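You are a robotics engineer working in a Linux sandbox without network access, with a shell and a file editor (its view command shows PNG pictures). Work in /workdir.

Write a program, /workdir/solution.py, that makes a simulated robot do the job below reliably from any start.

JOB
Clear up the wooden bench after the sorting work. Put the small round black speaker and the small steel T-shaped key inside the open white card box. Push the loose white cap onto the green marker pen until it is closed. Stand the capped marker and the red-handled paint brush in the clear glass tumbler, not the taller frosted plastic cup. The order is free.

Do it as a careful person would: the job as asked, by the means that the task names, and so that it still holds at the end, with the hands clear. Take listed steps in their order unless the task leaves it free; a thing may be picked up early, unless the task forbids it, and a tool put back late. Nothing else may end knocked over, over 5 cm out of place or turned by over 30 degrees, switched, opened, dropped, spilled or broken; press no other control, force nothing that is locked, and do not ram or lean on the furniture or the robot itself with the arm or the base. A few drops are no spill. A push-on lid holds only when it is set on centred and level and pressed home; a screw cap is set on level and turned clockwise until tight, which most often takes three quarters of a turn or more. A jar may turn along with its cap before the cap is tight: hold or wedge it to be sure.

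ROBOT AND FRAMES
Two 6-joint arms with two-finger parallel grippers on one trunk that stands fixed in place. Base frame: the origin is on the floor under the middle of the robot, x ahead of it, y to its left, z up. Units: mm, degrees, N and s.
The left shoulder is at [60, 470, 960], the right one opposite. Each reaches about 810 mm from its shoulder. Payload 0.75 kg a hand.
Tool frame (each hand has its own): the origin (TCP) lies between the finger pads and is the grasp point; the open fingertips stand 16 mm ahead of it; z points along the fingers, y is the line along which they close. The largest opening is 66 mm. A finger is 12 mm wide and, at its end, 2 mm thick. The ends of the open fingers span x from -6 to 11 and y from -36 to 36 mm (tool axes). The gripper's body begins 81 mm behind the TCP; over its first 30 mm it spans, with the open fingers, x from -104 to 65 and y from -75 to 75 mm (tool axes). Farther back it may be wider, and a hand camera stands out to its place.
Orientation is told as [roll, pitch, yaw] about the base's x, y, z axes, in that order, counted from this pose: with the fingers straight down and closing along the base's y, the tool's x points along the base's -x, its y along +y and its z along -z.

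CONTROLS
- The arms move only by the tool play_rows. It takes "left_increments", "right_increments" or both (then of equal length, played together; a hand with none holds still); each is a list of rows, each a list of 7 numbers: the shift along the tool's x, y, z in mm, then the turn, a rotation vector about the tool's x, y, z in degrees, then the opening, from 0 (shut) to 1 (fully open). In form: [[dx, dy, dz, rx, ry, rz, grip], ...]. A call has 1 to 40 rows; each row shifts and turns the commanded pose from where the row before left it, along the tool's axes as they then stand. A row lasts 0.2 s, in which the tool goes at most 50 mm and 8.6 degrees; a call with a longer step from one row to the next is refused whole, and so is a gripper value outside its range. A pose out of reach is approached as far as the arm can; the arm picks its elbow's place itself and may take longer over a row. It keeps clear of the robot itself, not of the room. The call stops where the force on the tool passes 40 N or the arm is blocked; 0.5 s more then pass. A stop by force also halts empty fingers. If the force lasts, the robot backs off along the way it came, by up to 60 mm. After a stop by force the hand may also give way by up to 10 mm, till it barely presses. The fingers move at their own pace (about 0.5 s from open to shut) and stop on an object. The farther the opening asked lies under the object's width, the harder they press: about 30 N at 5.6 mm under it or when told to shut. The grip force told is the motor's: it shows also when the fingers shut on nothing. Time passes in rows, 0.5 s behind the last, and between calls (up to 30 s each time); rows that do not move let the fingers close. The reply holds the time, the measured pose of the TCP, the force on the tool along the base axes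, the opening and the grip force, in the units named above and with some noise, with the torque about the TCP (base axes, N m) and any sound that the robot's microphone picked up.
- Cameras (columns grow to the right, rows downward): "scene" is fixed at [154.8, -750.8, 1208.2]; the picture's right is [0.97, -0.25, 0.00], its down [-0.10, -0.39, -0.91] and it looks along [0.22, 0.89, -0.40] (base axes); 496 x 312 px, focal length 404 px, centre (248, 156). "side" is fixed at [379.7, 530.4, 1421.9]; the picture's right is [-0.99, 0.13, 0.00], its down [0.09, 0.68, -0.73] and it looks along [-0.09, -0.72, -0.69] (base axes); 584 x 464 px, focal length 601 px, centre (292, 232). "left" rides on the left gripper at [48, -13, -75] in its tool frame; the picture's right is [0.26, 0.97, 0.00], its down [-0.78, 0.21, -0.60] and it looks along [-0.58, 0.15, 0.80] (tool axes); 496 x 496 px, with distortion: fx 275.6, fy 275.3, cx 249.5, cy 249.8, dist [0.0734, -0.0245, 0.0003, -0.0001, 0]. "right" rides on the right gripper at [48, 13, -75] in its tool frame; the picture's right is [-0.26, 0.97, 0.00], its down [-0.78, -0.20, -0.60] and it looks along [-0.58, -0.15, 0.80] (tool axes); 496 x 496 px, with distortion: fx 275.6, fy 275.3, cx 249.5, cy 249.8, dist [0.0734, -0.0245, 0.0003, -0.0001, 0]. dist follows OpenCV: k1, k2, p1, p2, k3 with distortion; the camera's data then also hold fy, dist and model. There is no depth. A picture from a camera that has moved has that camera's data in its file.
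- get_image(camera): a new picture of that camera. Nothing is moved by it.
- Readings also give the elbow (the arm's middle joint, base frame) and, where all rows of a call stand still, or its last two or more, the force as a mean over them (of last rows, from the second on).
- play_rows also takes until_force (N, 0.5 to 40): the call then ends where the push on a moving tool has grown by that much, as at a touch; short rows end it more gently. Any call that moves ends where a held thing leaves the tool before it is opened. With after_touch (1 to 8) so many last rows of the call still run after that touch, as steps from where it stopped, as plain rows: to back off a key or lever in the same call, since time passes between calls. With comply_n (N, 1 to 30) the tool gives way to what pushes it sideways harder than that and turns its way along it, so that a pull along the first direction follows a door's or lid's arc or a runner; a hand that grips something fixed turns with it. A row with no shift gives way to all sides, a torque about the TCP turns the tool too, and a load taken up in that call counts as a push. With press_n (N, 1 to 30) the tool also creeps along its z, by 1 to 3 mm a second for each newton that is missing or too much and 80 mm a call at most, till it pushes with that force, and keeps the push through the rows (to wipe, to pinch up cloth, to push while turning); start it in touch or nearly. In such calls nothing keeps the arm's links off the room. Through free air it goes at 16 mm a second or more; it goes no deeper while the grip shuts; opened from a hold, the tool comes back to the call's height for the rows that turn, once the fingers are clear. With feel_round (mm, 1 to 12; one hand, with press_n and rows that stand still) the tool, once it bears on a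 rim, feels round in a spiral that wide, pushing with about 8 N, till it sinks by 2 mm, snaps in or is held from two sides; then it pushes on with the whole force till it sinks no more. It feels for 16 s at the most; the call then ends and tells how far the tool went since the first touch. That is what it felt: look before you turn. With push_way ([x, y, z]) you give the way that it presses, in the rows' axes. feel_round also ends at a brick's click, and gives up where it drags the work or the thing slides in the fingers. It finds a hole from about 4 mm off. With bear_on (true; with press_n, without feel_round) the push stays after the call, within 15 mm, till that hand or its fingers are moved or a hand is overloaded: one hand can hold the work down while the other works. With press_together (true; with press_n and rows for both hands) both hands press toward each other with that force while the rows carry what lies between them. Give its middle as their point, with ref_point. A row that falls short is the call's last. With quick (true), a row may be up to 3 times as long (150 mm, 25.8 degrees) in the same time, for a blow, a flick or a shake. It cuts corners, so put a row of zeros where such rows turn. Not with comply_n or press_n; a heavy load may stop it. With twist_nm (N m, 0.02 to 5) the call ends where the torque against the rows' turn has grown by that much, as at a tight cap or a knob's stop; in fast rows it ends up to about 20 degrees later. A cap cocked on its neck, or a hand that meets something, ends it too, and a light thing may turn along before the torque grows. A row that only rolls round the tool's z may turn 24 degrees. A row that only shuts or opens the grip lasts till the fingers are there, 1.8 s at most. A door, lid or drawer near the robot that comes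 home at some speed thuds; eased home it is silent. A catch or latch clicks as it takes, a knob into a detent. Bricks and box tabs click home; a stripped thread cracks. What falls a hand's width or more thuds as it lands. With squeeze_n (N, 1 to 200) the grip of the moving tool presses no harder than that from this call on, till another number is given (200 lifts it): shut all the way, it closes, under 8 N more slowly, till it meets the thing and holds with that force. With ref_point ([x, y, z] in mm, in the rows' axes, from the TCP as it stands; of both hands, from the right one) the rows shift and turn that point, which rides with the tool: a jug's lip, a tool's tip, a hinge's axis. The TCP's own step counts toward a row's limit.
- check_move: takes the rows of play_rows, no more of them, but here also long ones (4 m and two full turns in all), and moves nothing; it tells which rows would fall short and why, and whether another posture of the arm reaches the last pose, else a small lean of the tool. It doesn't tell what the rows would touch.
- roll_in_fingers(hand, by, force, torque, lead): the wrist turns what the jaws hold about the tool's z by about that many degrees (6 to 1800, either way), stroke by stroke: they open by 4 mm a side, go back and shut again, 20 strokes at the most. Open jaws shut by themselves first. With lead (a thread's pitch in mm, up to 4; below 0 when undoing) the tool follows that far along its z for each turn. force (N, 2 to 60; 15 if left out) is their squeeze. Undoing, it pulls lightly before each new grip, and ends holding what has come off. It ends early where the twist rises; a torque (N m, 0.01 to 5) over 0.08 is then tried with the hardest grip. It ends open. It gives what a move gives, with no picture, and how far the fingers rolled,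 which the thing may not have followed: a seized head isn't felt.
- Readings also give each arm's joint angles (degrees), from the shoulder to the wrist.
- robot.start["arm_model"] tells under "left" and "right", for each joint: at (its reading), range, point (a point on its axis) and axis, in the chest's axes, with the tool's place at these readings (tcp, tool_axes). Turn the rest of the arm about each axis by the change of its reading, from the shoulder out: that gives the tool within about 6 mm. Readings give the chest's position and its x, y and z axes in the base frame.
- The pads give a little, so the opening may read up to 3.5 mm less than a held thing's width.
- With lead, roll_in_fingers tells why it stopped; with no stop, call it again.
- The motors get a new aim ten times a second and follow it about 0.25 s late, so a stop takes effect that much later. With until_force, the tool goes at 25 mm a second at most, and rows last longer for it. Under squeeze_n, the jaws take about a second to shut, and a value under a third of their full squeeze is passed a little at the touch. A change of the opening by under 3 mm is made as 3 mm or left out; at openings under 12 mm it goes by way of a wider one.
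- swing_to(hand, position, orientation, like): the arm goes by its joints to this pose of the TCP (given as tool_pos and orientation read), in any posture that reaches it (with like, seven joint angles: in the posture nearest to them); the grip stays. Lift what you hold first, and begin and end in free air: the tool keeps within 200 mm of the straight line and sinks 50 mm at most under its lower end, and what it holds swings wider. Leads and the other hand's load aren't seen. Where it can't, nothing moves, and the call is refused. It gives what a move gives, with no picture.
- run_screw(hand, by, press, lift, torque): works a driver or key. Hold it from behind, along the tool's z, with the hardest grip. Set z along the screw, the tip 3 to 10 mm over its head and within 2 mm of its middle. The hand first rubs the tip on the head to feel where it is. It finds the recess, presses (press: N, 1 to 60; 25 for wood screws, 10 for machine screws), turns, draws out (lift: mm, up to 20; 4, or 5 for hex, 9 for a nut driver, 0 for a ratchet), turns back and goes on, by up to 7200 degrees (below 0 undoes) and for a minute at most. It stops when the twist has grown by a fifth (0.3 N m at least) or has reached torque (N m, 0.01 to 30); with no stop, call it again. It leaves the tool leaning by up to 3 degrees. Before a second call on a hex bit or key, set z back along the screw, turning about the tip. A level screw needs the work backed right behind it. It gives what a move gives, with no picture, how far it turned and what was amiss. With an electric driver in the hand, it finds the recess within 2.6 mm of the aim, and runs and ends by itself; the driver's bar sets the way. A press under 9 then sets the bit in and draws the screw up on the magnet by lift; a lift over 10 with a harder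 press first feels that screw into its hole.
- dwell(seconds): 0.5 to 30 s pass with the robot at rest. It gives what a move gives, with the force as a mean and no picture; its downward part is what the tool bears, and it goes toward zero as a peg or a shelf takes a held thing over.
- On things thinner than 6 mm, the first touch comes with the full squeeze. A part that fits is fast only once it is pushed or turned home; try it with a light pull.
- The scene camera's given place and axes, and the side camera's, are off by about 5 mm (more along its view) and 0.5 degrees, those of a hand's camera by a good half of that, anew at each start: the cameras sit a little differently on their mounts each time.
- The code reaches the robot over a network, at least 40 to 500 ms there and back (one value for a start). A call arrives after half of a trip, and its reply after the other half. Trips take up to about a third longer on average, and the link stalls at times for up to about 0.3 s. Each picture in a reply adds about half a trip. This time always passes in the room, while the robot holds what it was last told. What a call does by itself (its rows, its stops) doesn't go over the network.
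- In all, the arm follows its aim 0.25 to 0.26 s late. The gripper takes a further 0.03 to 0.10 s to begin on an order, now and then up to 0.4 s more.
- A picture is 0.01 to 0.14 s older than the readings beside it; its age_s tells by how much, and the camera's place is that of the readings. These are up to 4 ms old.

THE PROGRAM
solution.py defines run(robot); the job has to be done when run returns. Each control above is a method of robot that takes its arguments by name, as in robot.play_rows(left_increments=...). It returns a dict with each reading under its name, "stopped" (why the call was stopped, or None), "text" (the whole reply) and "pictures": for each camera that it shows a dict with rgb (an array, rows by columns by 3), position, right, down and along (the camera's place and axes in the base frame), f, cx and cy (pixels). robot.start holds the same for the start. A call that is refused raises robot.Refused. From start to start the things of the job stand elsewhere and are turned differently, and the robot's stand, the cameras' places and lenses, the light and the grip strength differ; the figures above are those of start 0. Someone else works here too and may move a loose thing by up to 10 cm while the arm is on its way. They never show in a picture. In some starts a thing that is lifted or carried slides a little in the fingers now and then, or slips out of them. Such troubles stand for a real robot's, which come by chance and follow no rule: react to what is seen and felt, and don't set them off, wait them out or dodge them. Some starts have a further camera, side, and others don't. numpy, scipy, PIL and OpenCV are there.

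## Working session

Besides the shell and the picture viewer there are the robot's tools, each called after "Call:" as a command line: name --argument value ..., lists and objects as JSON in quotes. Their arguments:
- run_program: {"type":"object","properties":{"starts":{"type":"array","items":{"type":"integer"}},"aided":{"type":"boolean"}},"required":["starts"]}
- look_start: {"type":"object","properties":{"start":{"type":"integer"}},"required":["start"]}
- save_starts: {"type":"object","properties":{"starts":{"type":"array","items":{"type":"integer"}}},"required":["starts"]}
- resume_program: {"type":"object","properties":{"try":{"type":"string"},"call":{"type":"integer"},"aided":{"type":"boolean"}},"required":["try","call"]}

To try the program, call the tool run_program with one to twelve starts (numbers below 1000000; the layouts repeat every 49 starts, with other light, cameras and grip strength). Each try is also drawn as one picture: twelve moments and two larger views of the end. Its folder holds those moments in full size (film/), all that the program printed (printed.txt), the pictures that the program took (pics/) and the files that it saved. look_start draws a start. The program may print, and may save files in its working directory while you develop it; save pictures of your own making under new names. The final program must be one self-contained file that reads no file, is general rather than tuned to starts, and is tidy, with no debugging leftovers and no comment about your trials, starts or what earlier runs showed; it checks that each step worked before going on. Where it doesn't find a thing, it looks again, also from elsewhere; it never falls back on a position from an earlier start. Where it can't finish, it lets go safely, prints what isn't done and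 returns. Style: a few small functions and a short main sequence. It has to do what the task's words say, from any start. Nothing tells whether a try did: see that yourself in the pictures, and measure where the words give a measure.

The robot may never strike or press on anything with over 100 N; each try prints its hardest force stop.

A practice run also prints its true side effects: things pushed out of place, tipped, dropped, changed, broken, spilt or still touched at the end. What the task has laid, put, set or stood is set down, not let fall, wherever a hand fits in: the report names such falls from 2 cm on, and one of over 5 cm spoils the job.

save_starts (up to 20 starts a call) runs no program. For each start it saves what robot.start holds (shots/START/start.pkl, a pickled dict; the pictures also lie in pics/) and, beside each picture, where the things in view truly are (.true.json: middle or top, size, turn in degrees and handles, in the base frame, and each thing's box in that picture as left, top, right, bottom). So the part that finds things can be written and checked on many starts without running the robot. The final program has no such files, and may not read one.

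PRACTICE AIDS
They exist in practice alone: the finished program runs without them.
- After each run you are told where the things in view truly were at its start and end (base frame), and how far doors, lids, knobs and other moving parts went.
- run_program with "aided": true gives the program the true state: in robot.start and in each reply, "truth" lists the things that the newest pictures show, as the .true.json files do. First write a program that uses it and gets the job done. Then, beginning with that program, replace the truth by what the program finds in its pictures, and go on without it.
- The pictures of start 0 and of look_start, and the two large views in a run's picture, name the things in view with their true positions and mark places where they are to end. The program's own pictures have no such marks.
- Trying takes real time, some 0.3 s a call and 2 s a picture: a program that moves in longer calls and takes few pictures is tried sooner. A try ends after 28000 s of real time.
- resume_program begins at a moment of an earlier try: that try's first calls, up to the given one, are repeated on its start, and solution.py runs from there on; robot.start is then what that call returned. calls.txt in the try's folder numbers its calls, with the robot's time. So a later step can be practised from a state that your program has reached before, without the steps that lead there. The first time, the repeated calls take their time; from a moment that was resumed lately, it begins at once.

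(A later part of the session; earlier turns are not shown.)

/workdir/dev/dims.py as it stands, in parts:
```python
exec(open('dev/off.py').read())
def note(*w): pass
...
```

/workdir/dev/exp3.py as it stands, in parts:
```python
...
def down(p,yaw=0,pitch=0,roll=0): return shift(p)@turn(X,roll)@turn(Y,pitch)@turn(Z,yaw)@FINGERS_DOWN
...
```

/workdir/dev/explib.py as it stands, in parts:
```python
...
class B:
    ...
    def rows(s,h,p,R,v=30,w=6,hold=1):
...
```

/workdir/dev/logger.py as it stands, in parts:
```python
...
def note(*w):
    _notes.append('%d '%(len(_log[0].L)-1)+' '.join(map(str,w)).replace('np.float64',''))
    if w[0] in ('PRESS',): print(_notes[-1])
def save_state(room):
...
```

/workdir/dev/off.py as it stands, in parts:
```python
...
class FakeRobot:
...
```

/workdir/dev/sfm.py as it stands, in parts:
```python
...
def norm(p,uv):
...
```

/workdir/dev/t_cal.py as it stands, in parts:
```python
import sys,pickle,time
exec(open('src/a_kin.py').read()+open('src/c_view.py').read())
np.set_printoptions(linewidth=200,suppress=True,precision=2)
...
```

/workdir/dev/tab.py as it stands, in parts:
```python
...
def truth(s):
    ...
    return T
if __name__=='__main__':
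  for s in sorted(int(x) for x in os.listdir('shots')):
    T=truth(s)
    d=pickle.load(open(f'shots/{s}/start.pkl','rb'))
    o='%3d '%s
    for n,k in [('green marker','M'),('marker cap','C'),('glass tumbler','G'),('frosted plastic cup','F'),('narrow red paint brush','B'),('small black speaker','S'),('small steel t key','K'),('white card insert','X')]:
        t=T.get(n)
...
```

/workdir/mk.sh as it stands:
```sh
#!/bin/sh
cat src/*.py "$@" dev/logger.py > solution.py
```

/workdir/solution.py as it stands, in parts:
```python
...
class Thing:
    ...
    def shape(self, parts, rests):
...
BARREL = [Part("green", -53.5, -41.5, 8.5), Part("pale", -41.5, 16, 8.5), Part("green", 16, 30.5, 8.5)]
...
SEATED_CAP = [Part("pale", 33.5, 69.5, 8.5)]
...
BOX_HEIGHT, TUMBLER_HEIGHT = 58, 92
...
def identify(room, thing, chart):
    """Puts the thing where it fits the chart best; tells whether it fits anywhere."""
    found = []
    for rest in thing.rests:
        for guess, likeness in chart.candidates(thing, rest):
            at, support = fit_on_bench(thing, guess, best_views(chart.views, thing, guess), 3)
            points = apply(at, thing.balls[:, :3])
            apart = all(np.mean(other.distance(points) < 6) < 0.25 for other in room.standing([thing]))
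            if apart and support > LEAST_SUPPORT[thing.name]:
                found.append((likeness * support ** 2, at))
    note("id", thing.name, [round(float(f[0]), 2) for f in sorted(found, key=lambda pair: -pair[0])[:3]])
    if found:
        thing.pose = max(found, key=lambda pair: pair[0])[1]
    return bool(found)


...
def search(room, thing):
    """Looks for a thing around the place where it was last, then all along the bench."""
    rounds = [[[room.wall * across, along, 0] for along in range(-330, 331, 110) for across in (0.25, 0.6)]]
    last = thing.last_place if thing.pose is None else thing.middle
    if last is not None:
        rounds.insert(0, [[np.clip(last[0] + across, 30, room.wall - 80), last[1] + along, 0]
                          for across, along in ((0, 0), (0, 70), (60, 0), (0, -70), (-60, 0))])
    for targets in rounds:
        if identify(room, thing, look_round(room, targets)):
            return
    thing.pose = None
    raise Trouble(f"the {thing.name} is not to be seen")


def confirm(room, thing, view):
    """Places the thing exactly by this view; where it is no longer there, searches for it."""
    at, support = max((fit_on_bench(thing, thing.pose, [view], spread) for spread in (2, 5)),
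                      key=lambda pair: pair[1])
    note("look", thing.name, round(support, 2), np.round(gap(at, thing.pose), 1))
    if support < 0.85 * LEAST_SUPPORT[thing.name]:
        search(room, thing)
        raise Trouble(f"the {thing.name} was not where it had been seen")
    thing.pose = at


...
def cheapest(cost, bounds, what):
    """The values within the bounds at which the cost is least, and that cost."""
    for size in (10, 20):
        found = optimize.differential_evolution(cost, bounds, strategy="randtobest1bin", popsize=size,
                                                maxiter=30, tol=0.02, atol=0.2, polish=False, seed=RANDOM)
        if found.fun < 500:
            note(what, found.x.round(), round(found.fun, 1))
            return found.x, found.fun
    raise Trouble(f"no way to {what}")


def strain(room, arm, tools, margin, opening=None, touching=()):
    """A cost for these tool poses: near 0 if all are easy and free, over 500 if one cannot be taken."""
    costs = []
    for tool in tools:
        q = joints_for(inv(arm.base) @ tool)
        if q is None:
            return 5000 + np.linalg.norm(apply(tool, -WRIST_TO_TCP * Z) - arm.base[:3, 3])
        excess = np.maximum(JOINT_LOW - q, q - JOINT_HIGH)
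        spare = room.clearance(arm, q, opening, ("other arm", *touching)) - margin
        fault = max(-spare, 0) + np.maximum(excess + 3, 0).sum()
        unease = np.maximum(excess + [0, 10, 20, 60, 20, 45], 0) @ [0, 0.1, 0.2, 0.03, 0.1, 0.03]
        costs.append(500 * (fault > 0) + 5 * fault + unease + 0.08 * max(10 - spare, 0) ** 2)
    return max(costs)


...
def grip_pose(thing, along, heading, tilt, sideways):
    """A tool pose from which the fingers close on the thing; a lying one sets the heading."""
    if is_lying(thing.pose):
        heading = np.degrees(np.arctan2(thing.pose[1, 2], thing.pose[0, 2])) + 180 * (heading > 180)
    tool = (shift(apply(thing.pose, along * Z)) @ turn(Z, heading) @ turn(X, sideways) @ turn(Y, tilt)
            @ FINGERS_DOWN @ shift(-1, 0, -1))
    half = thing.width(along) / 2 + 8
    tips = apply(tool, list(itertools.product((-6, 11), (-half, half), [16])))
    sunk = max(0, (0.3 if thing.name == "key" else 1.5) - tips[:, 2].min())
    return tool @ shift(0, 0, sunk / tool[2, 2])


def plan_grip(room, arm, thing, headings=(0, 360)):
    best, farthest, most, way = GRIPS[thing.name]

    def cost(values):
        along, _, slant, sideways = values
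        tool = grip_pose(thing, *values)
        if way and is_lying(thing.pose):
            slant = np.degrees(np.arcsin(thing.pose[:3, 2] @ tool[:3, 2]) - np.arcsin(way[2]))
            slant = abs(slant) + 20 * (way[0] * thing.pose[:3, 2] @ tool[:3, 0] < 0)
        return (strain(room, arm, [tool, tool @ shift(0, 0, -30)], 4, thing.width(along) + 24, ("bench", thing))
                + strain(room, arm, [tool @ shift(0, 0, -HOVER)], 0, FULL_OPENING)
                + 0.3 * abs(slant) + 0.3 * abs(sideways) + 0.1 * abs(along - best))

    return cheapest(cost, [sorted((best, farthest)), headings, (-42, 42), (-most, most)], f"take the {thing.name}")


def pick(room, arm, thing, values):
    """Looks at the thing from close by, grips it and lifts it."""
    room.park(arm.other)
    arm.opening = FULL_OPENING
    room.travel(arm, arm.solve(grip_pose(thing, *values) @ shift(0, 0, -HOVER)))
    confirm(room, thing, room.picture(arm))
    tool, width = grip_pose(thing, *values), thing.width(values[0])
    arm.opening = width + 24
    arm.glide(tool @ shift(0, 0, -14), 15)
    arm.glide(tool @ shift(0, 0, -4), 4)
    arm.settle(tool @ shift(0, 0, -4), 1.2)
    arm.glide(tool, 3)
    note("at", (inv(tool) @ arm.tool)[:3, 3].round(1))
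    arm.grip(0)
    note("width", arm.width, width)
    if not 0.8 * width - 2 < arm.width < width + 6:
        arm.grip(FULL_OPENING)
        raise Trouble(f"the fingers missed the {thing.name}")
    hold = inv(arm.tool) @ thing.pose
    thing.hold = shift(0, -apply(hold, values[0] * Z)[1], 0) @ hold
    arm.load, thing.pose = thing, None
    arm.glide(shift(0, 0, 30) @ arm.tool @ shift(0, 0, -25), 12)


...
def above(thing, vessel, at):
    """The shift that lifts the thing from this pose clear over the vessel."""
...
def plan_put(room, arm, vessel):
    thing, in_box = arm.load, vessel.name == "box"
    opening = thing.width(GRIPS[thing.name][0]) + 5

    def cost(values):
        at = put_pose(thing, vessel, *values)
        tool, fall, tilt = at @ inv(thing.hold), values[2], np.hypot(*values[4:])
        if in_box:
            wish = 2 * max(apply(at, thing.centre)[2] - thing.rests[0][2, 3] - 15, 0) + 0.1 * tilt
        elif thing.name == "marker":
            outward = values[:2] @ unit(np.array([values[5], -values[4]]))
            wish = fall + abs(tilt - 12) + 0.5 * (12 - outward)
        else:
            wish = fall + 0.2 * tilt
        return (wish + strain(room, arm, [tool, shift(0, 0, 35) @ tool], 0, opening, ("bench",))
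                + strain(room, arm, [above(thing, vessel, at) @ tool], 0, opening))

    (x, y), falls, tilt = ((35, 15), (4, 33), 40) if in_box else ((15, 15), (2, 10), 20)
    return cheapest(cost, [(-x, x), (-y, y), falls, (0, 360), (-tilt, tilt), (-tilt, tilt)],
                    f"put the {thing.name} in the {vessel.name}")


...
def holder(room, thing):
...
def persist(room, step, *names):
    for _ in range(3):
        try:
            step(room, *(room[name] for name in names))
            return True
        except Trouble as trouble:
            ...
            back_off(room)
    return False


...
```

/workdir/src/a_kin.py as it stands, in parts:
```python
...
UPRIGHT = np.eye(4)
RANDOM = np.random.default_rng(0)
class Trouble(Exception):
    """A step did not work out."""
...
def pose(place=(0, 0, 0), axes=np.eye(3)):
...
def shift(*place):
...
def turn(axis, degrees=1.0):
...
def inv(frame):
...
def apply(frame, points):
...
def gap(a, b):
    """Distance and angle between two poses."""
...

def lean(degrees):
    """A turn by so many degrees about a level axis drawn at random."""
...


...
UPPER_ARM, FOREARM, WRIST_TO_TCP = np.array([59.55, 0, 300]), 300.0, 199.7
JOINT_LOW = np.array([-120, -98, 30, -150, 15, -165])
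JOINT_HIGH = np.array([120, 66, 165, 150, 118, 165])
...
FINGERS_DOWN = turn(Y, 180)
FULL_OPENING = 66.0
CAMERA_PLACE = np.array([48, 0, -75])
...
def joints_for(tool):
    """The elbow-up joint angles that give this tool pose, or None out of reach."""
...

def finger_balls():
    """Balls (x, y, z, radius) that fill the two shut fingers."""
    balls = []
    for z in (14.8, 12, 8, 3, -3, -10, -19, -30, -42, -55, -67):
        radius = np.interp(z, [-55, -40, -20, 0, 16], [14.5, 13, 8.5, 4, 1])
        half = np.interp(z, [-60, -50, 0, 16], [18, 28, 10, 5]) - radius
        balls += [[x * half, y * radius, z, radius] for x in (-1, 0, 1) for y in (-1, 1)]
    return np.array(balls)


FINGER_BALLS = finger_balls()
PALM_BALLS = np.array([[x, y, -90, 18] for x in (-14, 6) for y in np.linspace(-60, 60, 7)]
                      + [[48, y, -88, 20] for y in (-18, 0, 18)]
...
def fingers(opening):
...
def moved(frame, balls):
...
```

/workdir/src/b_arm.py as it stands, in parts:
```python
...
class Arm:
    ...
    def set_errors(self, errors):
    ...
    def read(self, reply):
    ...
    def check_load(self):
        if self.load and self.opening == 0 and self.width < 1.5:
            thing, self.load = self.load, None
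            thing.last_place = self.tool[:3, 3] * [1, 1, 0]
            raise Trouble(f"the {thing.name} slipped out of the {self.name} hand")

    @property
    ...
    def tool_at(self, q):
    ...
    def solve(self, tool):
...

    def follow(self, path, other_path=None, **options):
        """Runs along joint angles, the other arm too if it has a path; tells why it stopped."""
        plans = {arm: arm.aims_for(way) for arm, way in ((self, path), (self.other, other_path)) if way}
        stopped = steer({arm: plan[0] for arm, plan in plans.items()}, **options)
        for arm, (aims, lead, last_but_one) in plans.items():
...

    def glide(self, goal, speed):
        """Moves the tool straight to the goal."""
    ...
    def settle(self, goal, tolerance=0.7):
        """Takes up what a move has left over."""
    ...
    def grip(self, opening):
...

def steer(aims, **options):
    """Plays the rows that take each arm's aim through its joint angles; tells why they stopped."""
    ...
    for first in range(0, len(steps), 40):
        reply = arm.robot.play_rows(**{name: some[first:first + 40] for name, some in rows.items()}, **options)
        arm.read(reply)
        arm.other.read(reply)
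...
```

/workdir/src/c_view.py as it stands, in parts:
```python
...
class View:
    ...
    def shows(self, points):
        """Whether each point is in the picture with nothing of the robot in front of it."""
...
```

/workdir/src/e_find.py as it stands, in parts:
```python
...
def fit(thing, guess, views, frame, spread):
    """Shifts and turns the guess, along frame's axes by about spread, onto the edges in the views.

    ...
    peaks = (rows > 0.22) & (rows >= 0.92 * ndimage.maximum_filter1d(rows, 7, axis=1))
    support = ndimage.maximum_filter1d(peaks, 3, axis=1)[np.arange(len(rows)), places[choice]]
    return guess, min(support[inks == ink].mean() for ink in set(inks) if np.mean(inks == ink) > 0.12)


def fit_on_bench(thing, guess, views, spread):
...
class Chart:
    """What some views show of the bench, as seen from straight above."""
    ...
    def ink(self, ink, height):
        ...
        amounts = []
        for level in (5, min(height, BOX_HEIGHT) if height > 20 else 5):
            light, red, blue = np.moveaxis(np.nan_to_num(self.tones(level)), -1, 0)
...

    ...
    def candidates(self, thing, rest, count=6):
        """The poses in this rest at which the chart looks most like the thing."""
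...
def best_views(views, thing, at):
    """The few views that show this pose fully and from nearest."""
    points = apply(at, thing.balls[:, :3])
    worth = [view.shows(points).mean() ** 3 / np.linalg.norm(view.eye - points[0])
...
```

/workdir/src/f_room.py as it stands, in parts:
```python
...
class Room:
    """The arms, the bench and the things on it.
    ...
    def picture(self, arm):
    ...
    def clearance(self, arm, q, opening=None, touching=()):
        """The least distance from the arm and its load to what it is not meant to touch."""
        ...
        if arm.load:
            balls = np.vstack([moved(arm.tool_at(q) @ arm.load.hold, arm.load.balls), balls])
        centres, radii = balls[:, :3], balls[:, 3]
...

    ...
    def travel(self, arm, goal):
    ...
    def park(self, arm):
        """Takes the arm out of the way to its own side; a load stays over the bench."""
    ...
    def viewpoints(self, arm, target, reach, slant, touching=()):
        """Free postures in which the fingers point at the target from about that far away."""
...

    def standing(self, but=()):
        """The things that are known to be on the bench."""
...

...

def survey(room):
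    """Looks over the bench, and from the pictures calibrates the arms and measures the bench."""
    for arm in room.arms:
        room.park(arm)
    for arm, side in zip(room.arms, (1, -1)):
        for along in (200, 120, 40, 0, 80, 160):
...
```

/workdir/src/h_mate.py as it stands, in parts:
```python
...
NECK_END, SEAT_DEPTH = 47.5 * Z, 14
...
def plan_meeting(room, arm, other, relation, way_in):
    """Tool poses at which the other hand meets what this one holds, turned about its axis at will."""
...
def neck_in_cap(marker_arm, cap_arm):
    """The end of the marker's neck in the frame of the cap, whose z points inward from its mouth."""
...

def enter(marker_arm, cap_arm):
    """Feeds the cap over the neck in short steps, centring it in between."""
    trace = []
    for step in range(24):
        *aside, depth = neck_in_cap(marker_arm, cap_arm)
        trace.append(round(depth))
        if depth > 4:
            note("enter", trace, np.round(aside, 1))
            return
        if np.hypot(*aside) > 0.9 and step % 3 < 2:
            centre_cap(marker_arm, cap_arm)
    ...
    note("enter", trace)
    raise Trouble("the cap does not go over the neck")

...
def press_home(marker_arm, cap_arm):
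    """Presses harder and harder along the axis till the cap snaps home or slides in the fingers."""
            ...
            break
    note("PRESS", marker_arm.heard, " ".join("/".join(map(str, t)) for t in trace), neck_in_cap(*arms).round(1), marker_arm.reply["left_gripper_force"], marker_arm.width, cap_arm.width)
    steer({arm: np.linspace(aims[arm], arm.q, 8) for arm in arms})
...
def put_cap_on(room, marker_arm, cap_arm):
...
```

```bash
cd /workdir; cp -r src old/src_ctx3; cat > src/d_things.py <<'E'
# ---------------------------------------------------------------- the things' shapes

UPSIDE_DOWN, LYING = turn(X, 180), turn(X, 90)
ROUND = np.array([turn(Z, angle)[:2, 0] for angle in range(0, 360, 18)])
SQUARE = np.array([[1, 1], [-1, 1], [-1, -1], [1, -1]])
BEVELLED = np.array([[1, 0.5], [0.8, 1], [-0.8, 1], [-1, 0.5], [-1, -0.5], [-0.8, -1], [0.8, -1], [1, -0.5]])


class Part:
    """A cone or wedge along z between two half sizes; ink says how its outline shows."""

    def __init__(self, ink, low, high, size, top_size=None, ring=ROUND):
        self.ink = ink
        self.rings = np.array([np.c_[ring * half, np.full(len(ring), z)]
                               for z, half in ((low, size), (high, top_size or size))])
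        self.corners = self.rings.reshape(-1, 3)

    def skin(self):
        """Points about 3 mm apart on the side walls."""
        def fill(a, b):
            return np.linspace(a, b, int(np.linalg.norm(a - b, axis=-1).max() / 3) + 2)
        return fill(*fill(self.rings, np.roll(self.rings, 1, 1)).swapaxes(0, 1)).reshape(-1, 3)


class Thing:
    """A thing's shape and where it is: pose on the bench, or hold in the frame of a hand."""

    def __init__(self, name, parts, rests, turns=360):
        self.name, self.parts, self.turns = name, parts, turns
        self.pose = self.hold = self.last_pose = None
        self.points = np.vstack([part.skin() for part in parts])
        self.half = np.ptp(self.points, axis=0) / 2
        self.centre = self.points.min(0) + self.half
        self.tree = cKDTree(self.points)
        self.samples = np.vstack([self.points[::len(self.points) // 60 + 1], *(part.corners for part in parts)])
        rests = [rest @ shift(-self.centre) for rest in rests]
        self.rests = [shift(0, 0, -apply(rest, self.points)[:, 2].min()) @ rest for rest in rests]

    @property
    def middle(self):
        return apply(self.pose, self.centre)

    def foot(self, at):
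        """The middle of the thing's lowest part in this pose, at the height of its lowest point."""
        points = apply(at, self.points)
        lowest = points[:, 2].min()
        return np.r_[points[points[:, 2] < lowest + 16, :2].mean(0), lowest]

    def distance(self, points, radii=0):
        """How far each point or ball is from the surface; farther ones are judged by the bounds."""
        local = (points - self.pose[:3, 3]) @ self.pose[:3, :3]
        away = np.sqrt((np.maximum(np.abs(local - self.centre) - self.half, 0) ** 2).sum(1))
        near = away < radii + 20
        if near.any():
            away[near] = self.tree.query(local[near])[0]
        return away - radii

    def width(self, along):
        return 2 * self.points[np.abs(self.points[:, 2] - along) < 2, 0].max()


class Vessel(Thing):
    """A thing that takes others in, with the height of its floor and its inner half sizes."""

    def __init__(self, name, parts, turns, floor, inner):
        super().__init__(name, parts, [UPRIGHT], turns)
        self.floor, self.rim, self.inner = floor, self.points[:, 2].max(), np.array(inner)

    def holds(self, thing):
        if self.pose is None or thing.pose is None:
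            return False
        return np.linalg.norm(thing.foot(inv(self.pose) @ thing.pose)[:2] / self.inner, 3) < 1


def make_things():
    barrel = [Part("green", -53.5, -41.5, 8.5), Part("pale", -41.5, 16, 8.5), Part("green", 16, 30.5, 8.5)]
    stations = [(-84, 1.6), (-74, 6.5), (-60, 9.1), (-44, 9.4), (-18, 6.8), (-3, 8.5), (9, 14.6), (14.6, 14.6)]
    handle = [Part("red", low, high, (a, 4), (b, 4), SQUARE) for (low, a), (high, b) in zip(stations, stations[1:])]
    return [
        Thing("marker", barrel + [Part("pale", 33.5, 47.5, 5.4, 3.8), Part("green", 47.5, 54.5, 1.8, 0.9)], [LYING]),
        Thing("brush", handle + [Part("pale", 14.6, 47.4, (15.7, 6.5), ring=BEVELLED),
                                 Part("dark", 47.4, 84, (15.7, 5.5), (18.5, 5), BEVELLED)], [LYING]),
        Vessel("box", [Part("pale", 0, 58.4, (56.3, 36.5), ring=SQUARE),
                       Part("light line", 58.3, 58.3, (55.8, 35.6), ring=SQUARE)], 180, 2, (55, 35)),
        Vessel("tumbler", [Part(None, 0, 92, 29, 37), Part("dark line", 92, 92, 39)], 0, 15, (29, 29)),
        Thing("cup", [Part("pale", 0, 126, 41, 29), Part(None, 126, 126.1, 29, 1)], [UPRIGHT], 0),
        Thing("speaker", [Part("dark", 0, 9, 10.5), Part("dark", 9, 12, 11, 20),
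                          Part("dark", 12, 15, 20)], [UPRIGHT, UPSIDE_DOWN], 0),
        Thing("cap", [Part("pale", 0, 36, 8.5), Part("hole", 0, 0, 5.5)], [UPRIGHT, LYING]),
        Thing("key", [Part("steel", -30.5, -6.5, 1.7), Part("steel", -6.5, 24, 2.6, ring=SQUARE),
                      Part("dark", 24, 30, (12.4, 2.7), ring=SQUARE)], [LYING]),
        Thing("capped marker", barrel + [Part("pale", 33.5, 69.5, 8.5)], [LYING])]


E
python - <<'E'
import re
def sub(f,*pairs):
    s=open(f).read()
    for a,b in pairs:
        assert a in s,(f,a);s=s.replace(a,b)
    open(f,'w').write(s)
sub('src/a_kin.py',('''def finger_balls():
    """Balls (x, y, z, radius) that fill the two shut fingers."""
    balls = []
    for z in (14.8, 12, 8, 3, -3, -10, -19, -30, -42, -55, -67):
        radius = np.interp(z, [-55, -40, -20, 0, 16], [14.5, 13, 8.5, 4, 1])
        half = np.interp(z, [-60, -50, 0, 16], [18, 28, 10, 5]) - radius
        balls += [[x * half, y * radius, z, radius] for x in (-1, 0, 1) for y in (-1, 1)]
    return np.array(balls)


FINGER_BALLS = finger_balls()
''','''def finger_size(z):
    """A finger's half width and its thickness at that place along the tool."""
    return np.interp(z, [-60, -50, 0, 16], [18, 28, 10, 5.5]), np.interp(z, [-55, -40, -15, 16], [29, 26, 16, 2])


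FINGER_BALLS = np.array([[x * (half - thick / 2), y * thick / 2, z, thick / 2]  # x, y, z, radius; shut
                         for z in (14.8, 12, 8, 3, -3, -10, -19, -30, -42, -55, -67)
                         for half, thick in [finger_size(z)] for x in (-1, 0, 1) for y in (-1, 1)])
FINGER_EDGES = np.array([[x * half, y * thick, z] for z in range(16, -60, -2)
                         for half, thick in [finger_size(z)] for x in (-1, 1) for y in (-1, 1)])
'''),('''def lean(degrees):''','''def heading_of(frame):
    """Where the frame's z points, as seen from above."""
    return np.degrees(np.arctan2(frame[1, 2], frame[0, 2]))


def lean(degrees):'''))
sub('src/b_arm.py',('''            thing, self.load = self.load, None
            thing.last_place = self.tool[:3, 3] * [1, 1, 0]
            raise Trouble(f"the {thing.name} slipped out of the {self.name} hand")
''','''            raise Trouble(f"the {self.unload().name} slipped out of the {self.name} hand")

    def unload(self):
        thing = self.load
        thing.last_pose, self.load = self.held_at, None
        return thing
'''),('''        reply = arm.robot.play_rows(**{name: some[first:first + 40] for name, some in rows.items()}, **options)
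''','''        try:
            reply = arm.robot.play_rows(**{name: some[first:first + 40] for name, some in rows.items()})
        except arm.robot.Refused as refusal:
            raise Trouble(f"a move was refused: {refusal}") from None
'''),('def steer(aims, **options):','def steer(aims):'),('other_path=None, **options):','other_path=None):'),('plans.items()}, **options)','plans.items()})'))
sub('src/e_find.py',('min(height, BOX_HEIGHT)','min(height, 58)'),('thing.balls[:, :3]','thing.samples'),
('''    support = ndimage.maximum_filter1d(peaks, 3, axis=1)[np.arange(len(rows)), places[choice]]
''','''    slack = max(1, round(np.median(np.linalg.norm(runs[:, :3], axis=1))))
    support = ndimage.maximum_filter1d(peaks, 2 * slack + 1, axis=1)[np.arange(len(rows)), places[choice]]
'''))
sub('src/f_room.py',('moved(arm.tool_at(q) @ arm.load.hold, arm.load.balls)','np.pad(apply(arm.tool_at(q) @ arm.load.hold, arm.load.samples), [(0, 0), (0, 1)])'),
('''    def standing(self, but=()):''','''    def holder(self, thing):
        return next((arm for arm in self.arms if arm.load is thing), None)

    def relocate(self, thing, at):
        """Gives the thing a new pose; what it holds has gone along."""
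        for each in self.standing([thing]):
            if isinstance(thing, Vessel) and thing.holds(each):
                each.pose = at @ inv(thing.pose) @ each.pose
        thing.pose = at

    def standing(self, but=()):'''))
E
cat > src/g_pick.py <<'E'
# ---------------------------------------------------------------- finding things

LEAST_SUPPORT = {"marker": 0.6, "capped marker": 0.6, "brush": 0.5, "box": 0.45, "tumbler": 0.55,
                 "cup": 0.33, "speaker": 0.75, "cap": 0.65, "key": 0.58}


def identify(room, thing, chart):
    """Puts the thing where it fits the chart best; tells whether it fits anywhere."""
    found = []
    for rest in thing.rests:
        for guess, likeness in chart.candidates(thing, rest):
            at, support = fit_on_bench(thing, guess, best_views(chart.views, thing, guess), 3)
            points = apply(at, thing.samples)
            apart = all(np.mean(other.distance(points) < 6) < 0.25 for other in room.standing([thing]))
            if apart and support > LEAST_SUPPORT[thing.name]:
                found.append((likeness * support ** 2, at))
    note("id", thing.name, [round(float(f[0]), 2) for f in sorted(found, key=lambda pair: -pair[0])[:3]])
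    if found:
        room.relocate(thing, max(found, key=lambda pair: pair[0])[1])
    return bool(found)


def look_at(room, target, reach, slant, earlier=(), touching=()):
    """A view of the target by the nearer arm, from another side than the earlier views; or None."""
    arm = min(room.arms, key=lambda arm: np.linalg.norm(arm.base[:3, 3] - target) + 150 * bool(arm.load))
    room.park(arm.other)
    postures = room.viewpoints(arm, target, reach + 70 * bool(arm.load), slant, touching)
    if not postures:
        return None
    eyes = [apply(arm.tool_at(q), CAMERA_PLACE) for q in postures]
    novelty = cdist(eyes, [view.eye for view in earlier]).min(1) if earlier else 0
    room.travel(arm, postures[np.argmax(novelty - 0.6 * cdist(postures, [arm.q])[:, 0])])
    return room.picture(arm)


def search(room, thing):
    """Looks for a thing around the place where it was last, then all along the bench."""
    rounds = [[[room.wall * across, along, 0] for along in range(-330, 331, 110) for across in (0.25, 0.6)]]
    last = thing.last_pose if thing.pose is None else thing.pose
    if last is not None:
        rounds.insert(0, [[np.clip(last[0, 3] + across, 30, room.wall - 80), last[1, 3] + along, 0]
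                          for across, along in ((0, 0), (0, 70), (60, 0), (0, -70), (-60, 0))])
    for targets in rounds:
        views = [look_at(room, target, 230, (0, 25)) for target in targets]
        if identify(room, thing, Chart([view for view in views if view], room.wall)):
            return
    thing.pose, thing.last_pose = None, last
    raise Trouble(f"the {thing.name} is not to be seen")


def is_there(room, thing, view):
    """Whether the view fits the thing near its pose, which it then makes exact; true if out of view."""
    if view.shows(apply(thing.pose, thing.points[thing.points[:, 2] >= getattr(thing, "rim", -np.inf) - 1])).mean() < 0.2:
        note("unseen", thing.name)
        return True
    fits = [fit_on_bench(thing, thing.pose, [view], spread) for spread in (2, 2, 5, 10)]
    at, support = max(fits, key=lambda pair: pair[1] - 0.005 * gap(pair[0], thing.pose)[0])
    note("look", thing.name, round(support, 2), np.round(gap(at, thing.pose), 1))
    if support > 0.85 * LEAST_SUPPORT[thing.name]:
        room.relocate(thing, at)
    return support > 0.85 * LEAST_SUPPORT[thing.name]


def confirm(room, thing, view):
    if not is_there(room, thing, view):
        search(room, thing)
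        raise Trouble(f"the {thing.name} was not where it had been seen")


def fit_load(arm, view):
    """Where the held thing truly is, for it may have slid or turned in the fingers."""
    fits, pads = [], arm.tool @ shift(0, 0, 8)
    for pivot, slid in itertools.product((0, -15, 15, -30, 30), (0, 0, -8, 8, -16, 16)):
        guess = pads @ turn(Y, pivot) @ inv(pads) @ arm.held_at @ shift(0, 0, slid)
        at, support = fit(arm.load, guess, [view], arm.tool, [2, 0.7, 2, 0.7, 4, 0.7])
        fits.append((support - 0.004 * sum(gap(at, arm.held_at)), at))
        if len(fits) >= 2 and max(fits, key=lambda pair: pair[0])[0] > 0.75:
            break
    support, at = max(fits, key=lambda pair: pair[0])
    note("load", arm.load.name, round(support, 2), np.round(gap(at, arm.held_at), 1), len(fits))
    if support < 0.3:
        raise Trouble(f"the {arm.load.name} is not made out in the {arm.name} hand")
    return at


def settled(thing, vessel, spread):
    """A pose, drawn at random, in which the thing may have come to rest in the vessel."""
    last = inv(vessel.pose) @ thing.last_pose
    if vessel.name == "tumbler":
        at = lean(RANDOM.uniform(0, 2 * spread)) @ last
    else:
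        at = turn(Z, heading_of(last) + 90 + RANDOM.normal(0, 2 * spread)) @ RANDOM.choice(thing.rests)
    place = np.clip(thing.foot(last)[:2] + RANDOM.normal(0, spread, 2), 12 - vessel.inner, vessel.inner - 12)
    return vessel.pose @ shift([*place, vessel.floor] - thing.foot(at)) @ at


def look_inside(room, thing, vessel):
    """Looks into the vessel from several sides till the thing is made out there."""
    views, standing = [], vessel.name == "tumbler"
    for _ in range(4):
        view = look_at(room, vessel.middle, 130, (15, 40) if standing else (0, 25), views, [vessel])
        if view and is_there(room, vessel, view):
            views.append(view)
        if len(views) > standing:
            guesses = [settled(thing, vessel, spread) for spread in np.linspace(2, 20, 40)]
            at, support = max((fit(thing, guess, views[-1 - standing:], shift(apply(guess, thing.centre)), [4, 4, 2, 6, 6, 8])
                               for guess in guesses), key=lambda pair: pair[1])
            note("inside", thing.name, round(support, 2), thing.foot(inv(vessel.pose) @ at).round(), round(np.degrees(np.arccos(abs(at[2, 2])))))
            if support > 0.8 * LEAST_SUPPORT[thing.name]:
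                thing.pose = at
                return


def locate(room, thing, vessel=None):
    """Finds a thing whose place is unknown; it may be in the vessel if it was last near that."""
    if thing.pose is None and not room.holder(thing):
        if vessel and thing.last_pose is not None and np.hypot(*(thing.last_pose - vessel.pose)[:2, 3]) < 100:
            look_inside(room, thing, vessel)
        if thing.pose is None:
            search(room, thing)


# ---------------------------------------------------------------- planning

def cheapest(cost, bounds, what):
    """The values within the bounds at which the cost is least, and that cost."""
    for size in (10, 20):
        found = optimize.differential_evolution(cost, bounds, strategy="randtobest1bin", popsize=size,
                                                maxiter=30, tol=0.02, atol=0.2, polish=False, seed=RANDOM)
        if found.fun < 500:
            note(what, found.x.round(), round(found.fun, 1))
            return found.x, found.fun
    raise Trouble(f"no way to {what}")


def strain(room, arm, tools, margin, opening=None, touching=()):
    """A cost for these tool poses: near 0 if all are easy and free, over 500 if one cannot be taken."""
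    costs = []
    for tool in tools:
        q = joints_for(inv(arm.base) @ tool)
        if q is None:
            return 5000 + np.linalg.norm(apply(tool, -WRIST_TO_TCP * Z) - arm.base[:3, 3])
        excess = np.maximum(JOINT_LOW - q, q - JOINT_HIGH)
        spare = room.clearance(arm, q, opening, ("other arm", *touching)) - margin
        fault = max(-spare, 0) + np.maximum(excess + 3, 0).sum()
        unease = np.maximum(excess + [0, 10, 20, 60, 20, 45], 0) @ [0, 0.1, 0.2, 0.03, 0.1, 0.03]
        costs.append(500 * (fault > 0) + 5 * fault + unease + 0.08 * max(10 - spare, 0) ** 2)
    return max(costs)


# ---------------------------------------------------------------- picking up

HOVER = 75
GRIPS = {  # best and farthest place along the thing's z, most sideways lean, its z in the hand if it lies
    "key": (8, 9, 4, None), "speaker": (13.4, 13.6, 4, None), "brush": (27, 38, 8, [0.94, 0, -0.34]),
    "marker": (-14, -15, 15, [-1, 0, 0]), "capped marker": (52, 45, 15, [0.87, 0, -0.5]),
    "cap": (26, 27, 6, [0.79, 0, -0.61])}


def is_lying(at):
    return abs(at[2, 2]) < 0.7


def grip_pose(thing, along, heading, tilt, sideways):
    """A tool pose from which the fingers close on the thing; a lying one sets the heading."""
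    if is_lying(thing.pose):
        heading = heading_of(thing.pose) + 180 * (heading > 180)
    tool = (shift(apply(thing.pose, along * Z)) @ turn(Z, heading) @ turn(X, sideways) @ turn(Y, tilt)
            @ FINGERS_DOWN @ shift(-1, 0, -1))
    half = thing.width(along) / 2 + 8
    tips = apply(tool, list(itertools.product((-6, 11), (-half, half), [16])))
    sunk = max(0, (0.3 if thing.name == "key" else 1.5) - tips[:, 2].min())
    return tool @ shift(0, 0, sunk / tool[2, 2])


def plan_grip(room, arm, thing, headings=(0, 360)):
    best, farthest, most, way = GRIPS[thing.name]

    def cost(values):
        along, _, slant, sideways = values
        tool = grip_pose(thing, *values)
        if way and is_lying(thing.pose):
            slant = np.degrees(np.arcsin(thing.pose[:3, 2] @ tool[:3, 2]) - np.arcsin(way[2]))
            slant = abs(slant) + 100 * (way[0] * thing.pose[:3, 2] @ tool[:3, 0] < 0)
        return (strain(room, arm, [tool, tool @ shift(0, 0, -30)], 4, thing.width(along) + 24, ("bench", thing))
                + strain(room, arm, [tool @ shift(0, 0, -HOVER)], 0, FULL_OPENING)
                + 0.3 * abs(slant) + 0.3 * abs(sideways) + 0.1 * abs(along - best))

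    return cheapest(cost, [sorted((best, farthest)), headings, (-42, 42), (-most, most)], f"take the {thing.name}")


def reach_for(arm, tool):
    """Lowers the open fingers to the grip and a little beyond, so that they do not stop short."""
    arm.glide(tool @ shift(0, 0, -14), 15)
    arm.glide(tool @ shift(0, 0, -4), 4)
    arm.settle(tool @ shift(0, 0, -4), 1.2)
    for _ in range(2):
        if (inv(tool) @ arm.tool)[2, 3] < -0.5:
            arm.glide(tool @ shift(0, 0, 2), 3)


def pick(room, arm, thing, values):
    """Looks at the thing from close by, grips it, lifts it and sees how it hangs."""
    room.park(arm.other)
    arm.opening = FULL_OPENING
    room.travel(arm, arm.solve(grip_pose(thing, *values) @ shift(0, 0, -HOVER)))
    confirm(room, thing, room.picture(arm))
    tool, width = grip_pose(thing, *values), thing.width(values[0])
    arm.opening = width + 24
    reach_for(arm, tool)
    note("at", (inv(tool) @ arm.tool)[:3, 3].round(1))
    arm.grip(0)
    note("width", arm.width, round(width, 1))
    if not 0.8 * width - 2 < arm.width < width + 6:
        arm.grip(width + 24)
        raise Trouble(f"the fingers missed the {thing.name}")
    hold = inv(arm.tool) @ thing.pose
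    thing.hold = shift(0, -apply(hold, values[0] * Z)[1], 0) @ hold
    arm.load, thing.pose, thing.last_pose = thing, None, thing.pose
    arm.glide(shift(0, 0, 30) @ arm.tool @ shift(0, 0, -25), 12)
    thing.hold = inv(arm.tool) @ fit_load(arm, room.picture(arm))


# ---------------------------------------------------------------- putting down

def release_opening(thing, vessel):
    return thing.width(GRIPS[thing.name][0]) + (20 if vessel.name == "tumbler" else 4 + 2 * (thing.name == "key"))


def put_pose(thing, vessel, fall, x, y, heading, *tilt):
    """The tool pose with the thing fall above the floor and x, y off midway between the walls.

    Gives also the room that the thing and the fingers leave to the walls.
    """
    upright = pose(axes=thing.hold[:3, :3].T) if vessel.name == "tumbler" else FINGERS_DOWN
    spin = turn([*tilt, 0]) @ turn(Z, heading) @ upright
    load = apply(spin @ thing.hold, thing.samples)
    hand = apply(spin, FINGER_EDGES + np.sign(FINGER_EDGES) * [0, release_opening(thing, vessel) / 2, 0])
    points, lowest = np.vstack([load, hand]), load[:, 2].min()
    inside = points[points[:, 2] - lowest < max(vessel.rim - vessel.floor - fall + 1, 16), :2]
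    low, high = inside.min(0), inside.max(0)
    return (vessel.pose @ shift(*[x, y] - (low + high) / 2, vessel.floor + fall - lowest) @ spin,
            (vessel.inner - (high - low) / 2 - np.abs([x, y])).min())


def way_in(thing, vessel, values, count):
    """Tool poses from clear above the rim down to where the thing is let go."""
    top = max(vessel.rim + 22, 55) - vessel.floor
    return [put_pose(thing, vessel, fall, *values[1:])[0] for fall in np.linspace(top, values[0], count)]


def plan_put(room, arm, vessel):
    thing, standing = arm.load, vessel.name == "tumbler"
    opening = release_opening(thing, vessel)

    def cost(values):
        tools, spare = way_in(thing, vessel, values, 3), put_pose(thing, vessel, *values)[1]
        tilt = np.hypot(*values[4:])
        if standing:
            wish = values[0] + 0.5 * abs(tilt - 12)
        else:
            drop = apply(tools[-1] @ thing.hold, thing.centre)[2] - thing.half.min() - vessel.floor
            wish = 0.04 * drop ** 2 + 0.1 * tilt
        return (wish + 500 * (spare < 2.5) + max(7 - spare, 0) ** 2 + strain(room, arm, tools[:1], 0, opening)
                + strain(room, arm, tools[1:], 0, opening, ("bench",)))

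    x, y = np.minimum(vessel.inner - 10, 25)
    falls, tilt = ((2, 12), 20) if standing else ((3, 36), 42)
    return cheapest(cost, [falls, (-x, x), (-y, y), (0, 360), (-tilt, tilt), (-tilt, tilt)],
                    f"put the {thing.name} in the {vessel.name}")


def hover_over(room, arm, vessel):
    """Takes the load over the vessel and looks at both; plans anew while they are not as expected."""
    room.park(arm.other)
    for _ in range(3):
        values = plan_put(room, arm, vessel)[0]
        planned = way_in(arm.load, vessel, values, 2)
        room.travel(arm, arm.solve(planned[0]))
        view = room.picture(arm)
        confirm(room, vessel, view)
        arm.load.hold = inv(arm.tool) @ fit_load(arm, view)
        tool, spare = put_pose(arm.load, vessel, *values)
        if max(gap(tool, planned[1])) < 12 and spare > 2 and all(arm.solve(tool) is not None for tool in way_in(arm.load, vessel, values, 3)):
            return values
    raise Trouble(f"the {arm.load.name} does not stay put in the hand")


def lower(arm, tools):
    """Goes down through the poses in stages; tells whether nothing was in the way."""
    arm.glide(tools[0], 6)
    for stage in np.array_split(tools[1:], 3):
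        stopped = arm.follow([joints_for(inv(arm.base) @ tool) for tool in stage])
        note("put", (arm.tool - stage[-1])[:3, 3].round(1))
        if stopped or arm.tool[2, 3] > stage[-1][2, 3] + 9:
            return False
    return True


def draw_out(arm, tools):
    """Goes back up through those of the poses that lie above the tool."""
    arm.follow([arm.q] + [joints_for(inv(arm.base) @ tool) for tool in tools[::-1] if tool[2, 3] > arm.tool[2, 3]])


def put(room, arm, vessel):
    """Lowers the load into the vessel, makes sure that it is inside, and lets go."""
    thing = arm.load
    tools = way_in(thing, vessel, hover_over(room, arm, vessel), 16)
    if not (lower(arm, tools) and is_there(room, vessel, room.picture(arm))):
        draw_out(arm, tools)
        raise Trouble(f"the {thing.name} did not go into the {vessel.name}")
    arm.unload()
    arm.grip(max(release_opening(thing, vessel), arm.width + 7))
    if vessel.name == "tumbler":
        arm.glide(arm.tool @ shift(0, 0, -40), 8)
        arm.glide(shift(0, 0, 50) @ arm.tool, 15)
    else:
        draw_out(arm, tools)


def lay_down(room, arm):
    """Sets the load down on the bench near where it was taken from."""
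    thing, bench = arm.load, Vessel("bench", [Part(None, 0, 0, 1)], 0, 0, (120, 120))
    bench.pose = shift(max(thing.last_pose[0, 3], 60), thing.last_pose[1, 3], 0)
    room.park(arm.other)
    tools = way_in(thing, bench, plan_put(room, arm, bench)[0], 10)
    room.travel(arm, arm.solve(tools[0]))
    lower(arm, tools)
    arm.unload()
    arm.grip(arm.width + 20)
    arm.glide(shift(0, 0, 30) @ arm.tool @ shift(0, 0, -30), 10)


E
cat > src/z_main.py <<'E'
# ---------------------------------------------------------------- the job

def note(*words):
    print(*words)


def by_reach(room, *things):
    return sorted(room.arms, key=lambda arm: sum(np.linalg.norm(arm.base[:3, 3] - thing.middle) for thing in things))


def plan_errand(room, thing, vessel):
    """The hand and grip with which the thing is most easily brought into the vessel."""
    plans = []
    for arm, headings in itertools.product(by_reach(room, thing, vessel), [(181, 360), (0, 180)]):
        with contextlib.suppress(Trouble):
            values, cost = plan_grip(room, arm, thing, headings)
            arm.load, thing.hold = thing, inv(grip_pose(thing, *values)) @ thing.pose
            plans.append((cost + plan_put(room, arm, vessel)[1], arm, values))
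        arm.load = None
        if plans and plans[-1][0] < 15:
            break
    if not plans:
        raise Trouble(f"no hand can bring the {thing.name} to the {vessel.name}")
    return min(plans, key=lambda plan: plan[0])[1:]


def stow(room, thing, vessel):
    locate(room, vessel)
    locate(room, thing, vessel)
    if vessel.holds(thing):
        return
    if not room.holder(thing):
        arm, values = plan_errand(room, thing, vessel)
        pick(room, arm, thing, values)
    put(room, room.holder(thing), vessel)
    locate(room, thing, vessel)
    if not vessel.holds(thing):
        raise Trouble(f"the {thing.name} has not stayed in the {vessel.name}")


def cap_marker(room, marker, cap):
    locate(room, room["tumbler"])
    cap_arm, marker_arm = by_reach(room, room["tumbler"])
    for arm, thing in ((cap_arm, cap), (marker_arm, marker)):
        locate(room, thing)
        if not arm.load:
            pick(room, arm, thing, plan_grip(room, arm, thing)[0])
    put_cap_on(room, marker_arm, cap_arm)


def recover(room, let_go):
    """After trouble, draws low hands up into free air, and if so told sets their loads down."""
    for arm in room.arms:
        with contextlib.suppress(Trouble):
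            if room.clearance(arm, arm.q) < 4:
                arm.glide(shift(0, 0, 25) @ arm.tool @ shift(0, 0, -45), 10)
    for arm in room.arms * 2:
        with contextlib.suppress(Trouble):
            if let_go and arm.load:
                lay_down(room, arm)


def persist(room, step, *names):
    """Tries a step several times, now and then with a fresh grip; tells whether it worked."""
    for attempt in range(6):
        try:
            step(room, *(room[name] for name in names))
            return True
        except Trouble as trouble:
            note("TROUBLE", trouble)
            recover(room, let_go=attempt in (2, 5))
    return False


def take_stock(room):
    survey(room)
    chart = Chart(room.survey, room.wall)
    for thing in room.things:
        if thing.name != "capped marker":
            identify(room, thing, chart)
    save_state(room)


def run(robot):
    room = Room(robot)
    ready = persist(room, take_stock)
    done = {"key in the box": ready and persist(room, stow, "key", "box"),
            "speaker in the box": ready and persist(room, stow, "speaker", "box"),
            "cap on the marker": (capped := ready and persist(room, cap_marker, "marker", "cap")),
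            "marker in the tumbler": capped and persist(room, stow, "capped marker", "tumbler"),
            "brush in the tumbler": ready and persist(room, stow, "brush", "tumbler")}
    persist(room, park_both)
    for part in done:
        if not done[part]:
            print("Not done:", part)
E
python - <<'E'
def sub(f,*pairs):
    s=open(f).read()
    for a,b in pairs:
        assert a in s,(f,a);s=s.replace(a,b)
    open(f,'w').write(s)
sub('src/f_room.py',('''def survey(room):
    """Looks over the bench, and from the pictures calibrates the arms and measures the bench."""
    for arm in room.arms:
        room.park(arm)
''','''def park_both(room):
    for arm in room.arms:
        room.park(arm)


def survey(room):
    """Looks over the bench, and from the pictures calibrates the arms and measures the bench."""
    park_both(room)
'''))
sub('src/h_mate.py',('''    enter(marker_arm, cap_arm)
    if not press_home(marker_arm, cap_arm):
        raise Trouble("the cap did not snap home")
    at = fit_load(marker_arm, room.picture(marker_arm))
    marker.shape(BARREL + SEATED_CAP, [LYING])
    marker.hold, marker_arm.load, cap_arm.load = inv(cap_arm.tool) @ at, None, marker
''','''    if not (enter(marker_arm, cap_arm) and press_home(marker_arm, cap_arm)):
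        cap_arm.glide(cap_arm.tool @ way_in, 6)
        raise Trouble("the cap did not snap home")
    capped = room["capped marker"]
    capped.hold, capped.last_pose = inv(cap_arm.tool) @ marker_arm.held_at, marker.last_pose
    marker_arm.load, cap_arm.load = None, capped
'''),('''            note("enter", trace, np.round(aside, 1))
            return
''','''            note("enter", trace, np.round(aside, 1))
            return True
'''),('''    raise Trouble("the cap does not go over the neck")''','''    return False'''),('way_in','back'),
('''    note("PRESS", marker_arm.heard, " ".join("/".join(map(str, t)) for t in trace), neck_in_cap(*arms).round(1), marker_arm.reply["left_gripper_force"], marker_arm.width, cap_arm.width)''','''    note("press", marker_arm.heard, " ".join("/".join(map(str, t)) for t in trace), neck_in_cap(*arms).round(1), marker_arm.reply["left_gripper_force"], marker_arm.width, cap_arm.width)'''))
sub('dev/logger.py',("if w[0] in ('PRESS',)","if w[0] in ('TROUBLE',)"))
E
cat > dev/t_plan.py <<'E'
exec(open('dev/off.py').read())
from tab import truth
NAMES=dict(marker='green marker',cap='marker cap',tumbler='glass tumbler',cup='frosted plastic cup',brush='narrow red paint brush',speaker='small black speaker',key='small steel t key',box='white card insert')
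def fake(s):
    T=truth(s);room=Room(FakeRobot(pickle.load(open(f'shots/{s}/start.pkl','rb'))));m=T['green marker']
    F=shift(m['centre'][0],m['centre'][1],734)@turn(Z,m['yaw'])@shift(-7,0,0);F=F@shift(0,(inv(F))[1,3],0);room.wall=306
    for a in room.arms: a.stand=inv(F);a.set_errors(a.errors);a.read_q=a.solve(a.stand@shift(290,np.sign(a.shoulder[1])*380,1060)@FINGERS_DOWN)
    for th in room.things:
        t=T.get(NAMES.get(th.name))
        if t: th.pose=inv(F)@shift(*t['centre'][:2],734)@turn(Z,t['yaw']+dict(marker=180,brush=BY,key=90).get(th.name,0))@th.rests[0]
    return room
BY=90
out=[]
def note(*w): out.append(' '.join(map(str,w[1:])))
if __name__=='__main__':
  for s in map(int,sys.argv[1:]):
    room=fake(s);t0=time.time();o='%d'%s
    for n,v in (('key','box'),('speaker','box'),('capped marker','tumbler'),('brush','tumbler')):
        if n[0] not in os.environ.get('W','kscb') or (n[0]!='c' and room[n].pose is None) or room[v].pose is None: continue
        th,ve=room[n],room[v];out.clear()
        try:
            if n[0]=='c':
                ca,ma=by_reach(room,ve);cap=room['cap']
                for a,t in ((ca,cap),(ma,room['marker'])):
                    val=plan_grip(room,a,t)[0];t.hold=inv(grip_pose(t,*val))@t.pose;t.pose=None;a.load=t
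                rel=shift(NECK_END-SEAT_DEPTH*Z)@inv(cap.hold)
                plan_meeting(room,ma,ca,rel,cap.hold@shift(0,0,55)@inv(cap.hold))
                th.hold=inv(rel);ma.load=None;ca.load=th;arm=ca
                val,c=plan_put(room,ca,ve);g=''
            else:
                arm,val=plan_errand(room,th,ve);g='%d/%d/%d'%(val[0],val[1]>180,val[2]) if n[0]=='b' else ''
                arm.load=th;th.hold=inv(grip_pose(th,*val))@th.pose;val,c=plan_put(room,arm,ve)
            tool,sp=put_pose(th,ve,*val);at=tool@th.hold
            o+=' | %s %s %s c%d d%d m%.0f'%(n[0],arm.name[0],g,c,apply(at,th.centre)[2]-th.half.min()-2 if v=='box' else val[0],sp)
            th.last_pose=at;th.pose=settled(th,ve,1);arm.load=None
            if n[0]=='c':
                a=RANDOM.uniform(0,360);t=RANDOM.uniform(15,33);at=turn(Z,a)@turn(Y,t)
                th.pose=ve.pose@turn(Z,a)@shift(28-77*np.tan(np.radians(t)),0,18)@turn(Y,t)@shift(0,0,53.5)
        except Trouble as e:
            o+=' | %s FAIL %s'%(n,e)
            for a in room.arms: a.load=None
    print(o,round(time.time()-t0),flush=True)
E
export OMP_NUM_THREADS=1; (timeout 560 python dev/t_plan.py 0 1 2 3 4 5 6 7 > /tmp/p1 2>&1 &  timeout 560 python dev/t_plan.py 8 9 10 11 12 13 14 18 > /tmp/p2 2>&1; wait); cat /tmp/p1 /tmp/p2
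```

```text
0 | k r  c7 d9 m6 | s r  c9 d10 m8 | c l  c2 d2 m10 | b l 27/1/-5 c2 d2 m7 69
1 | k r  c25 d21 m6 | s r  c30 d20 m5 | c l  c2 d2 m10 | b l 27/1/-20 c3 d2 m7 84
2 | k r  c25 d21 m6 | s r  c66 d38 m6 | c l  c2 d2 m9 | b l 27/1/-19 c5 d2 m6 83
3 | k r  c22 d19 m6 | s r  c42 d28 m5 | c l  c2 d2 m12 | b l 27/1/-10 c2 d2 m8 86
4 | k r  c19 d17 m6 | s l  c10 d11 m7 | c l  c2 d2 m13 | b l 27/1/-17 c2 d2 m8 114
5 | k r  c7 d10 m6 | s r  c5 d10 m7 | c l  c2 d2 m10 | b l 27/1/-19 c7 d2 m7 71
8 | k r  c15 d14 m6 | s r  c16 d11 m5 | c l  c2 d2 m11 | b l 27/1/-19 c8 d2 m7 104
9 | k r  c17 d17 m6 | s r  c27 d19 m5 | c l  c2 d2 m13 | b l 27/1/-9 c6 d2 m7 94
10 | k r  c30 d22 m6 | s r  c27 d22 m7 | c l  c2 d2 m14 | b l 27/1/-19 c3 d2 m7 97
11 | k r  c10 d11 m6 | s r  c10 d11 m7 | c l  c2 d2 m13 | b l 27/1/-19 c5 d2 m6 71
12 | k r  c19 d17 m7 | s r  c18 d17 m6 | c l  c3 d2 m8 | b l 27/1/-19 c2 d2 m7 81
```

```bash
cd /workdir; ./mk.sh; export OMP_NUM_THREADS=1; python -m cProfile -s tottime dev/t_plan.py 0 2>&1 | head -22 | cut -c1-150
```

```text
0 | k r  c7 d9 m6 | s r  c9 d10 m8 | c l  c2 d2 m10 | b l 27/1/-5 c2 d2 m7 82
         22725503 function calls (22706832 primitive calls) in 83.399 seconds

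   Ordered by: internal time

   ncalls  tottime  percall  cumtime  percall filename:lineno(function)
   343917   30.560    0.000   35.147    0.000 <string>:530(distance)
  1754952    5.026    0.000    5.026    0.000 {method 'reduce' of 'numpy.ufunc' objects}
   138570    3.581    0.000    4.227    0.000 <string>:81(links)
    96986    2.772    0.000    2.772    0.000 {built-in method scipy.spatial._distance_pybind.cdist_euclidean}
   270004    2.655    0.000    2.655    0.000 {Rodrigues}
    54062    2.391    0.000    7.605    0.000 <string>:90(joints_for)
    50164    2.082    0.000    7.180    0.000 <string>:1168(put_pose)
   111247    1.904    0.000    3.221    0.000 function_base.py:26(linspace)
   305807    1.868    0.000    2.031    0.000 <string>:44(apply)
    34780    1.684    0.000   69.805    0.002 <string>:1074(strain)
    96986    1.640    0.000    5.318    0.000 <string>:132(between)
    47672    1.315    0.000   60.037    0.001 <string>:794(clearance)
    51026    1.000    0.000    1.264    0.000 _index_tricks_impl.py:344(__getitem__)
   270004    0.941    0.000    4.178    0.000 <string>:32(turn)
    39948    0.909    0.000    4.413    0.000 _arraypad_impl.py:544(pad)
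    50956    0.901    0.000    6.842    0.000 <string>:212(balls)
```

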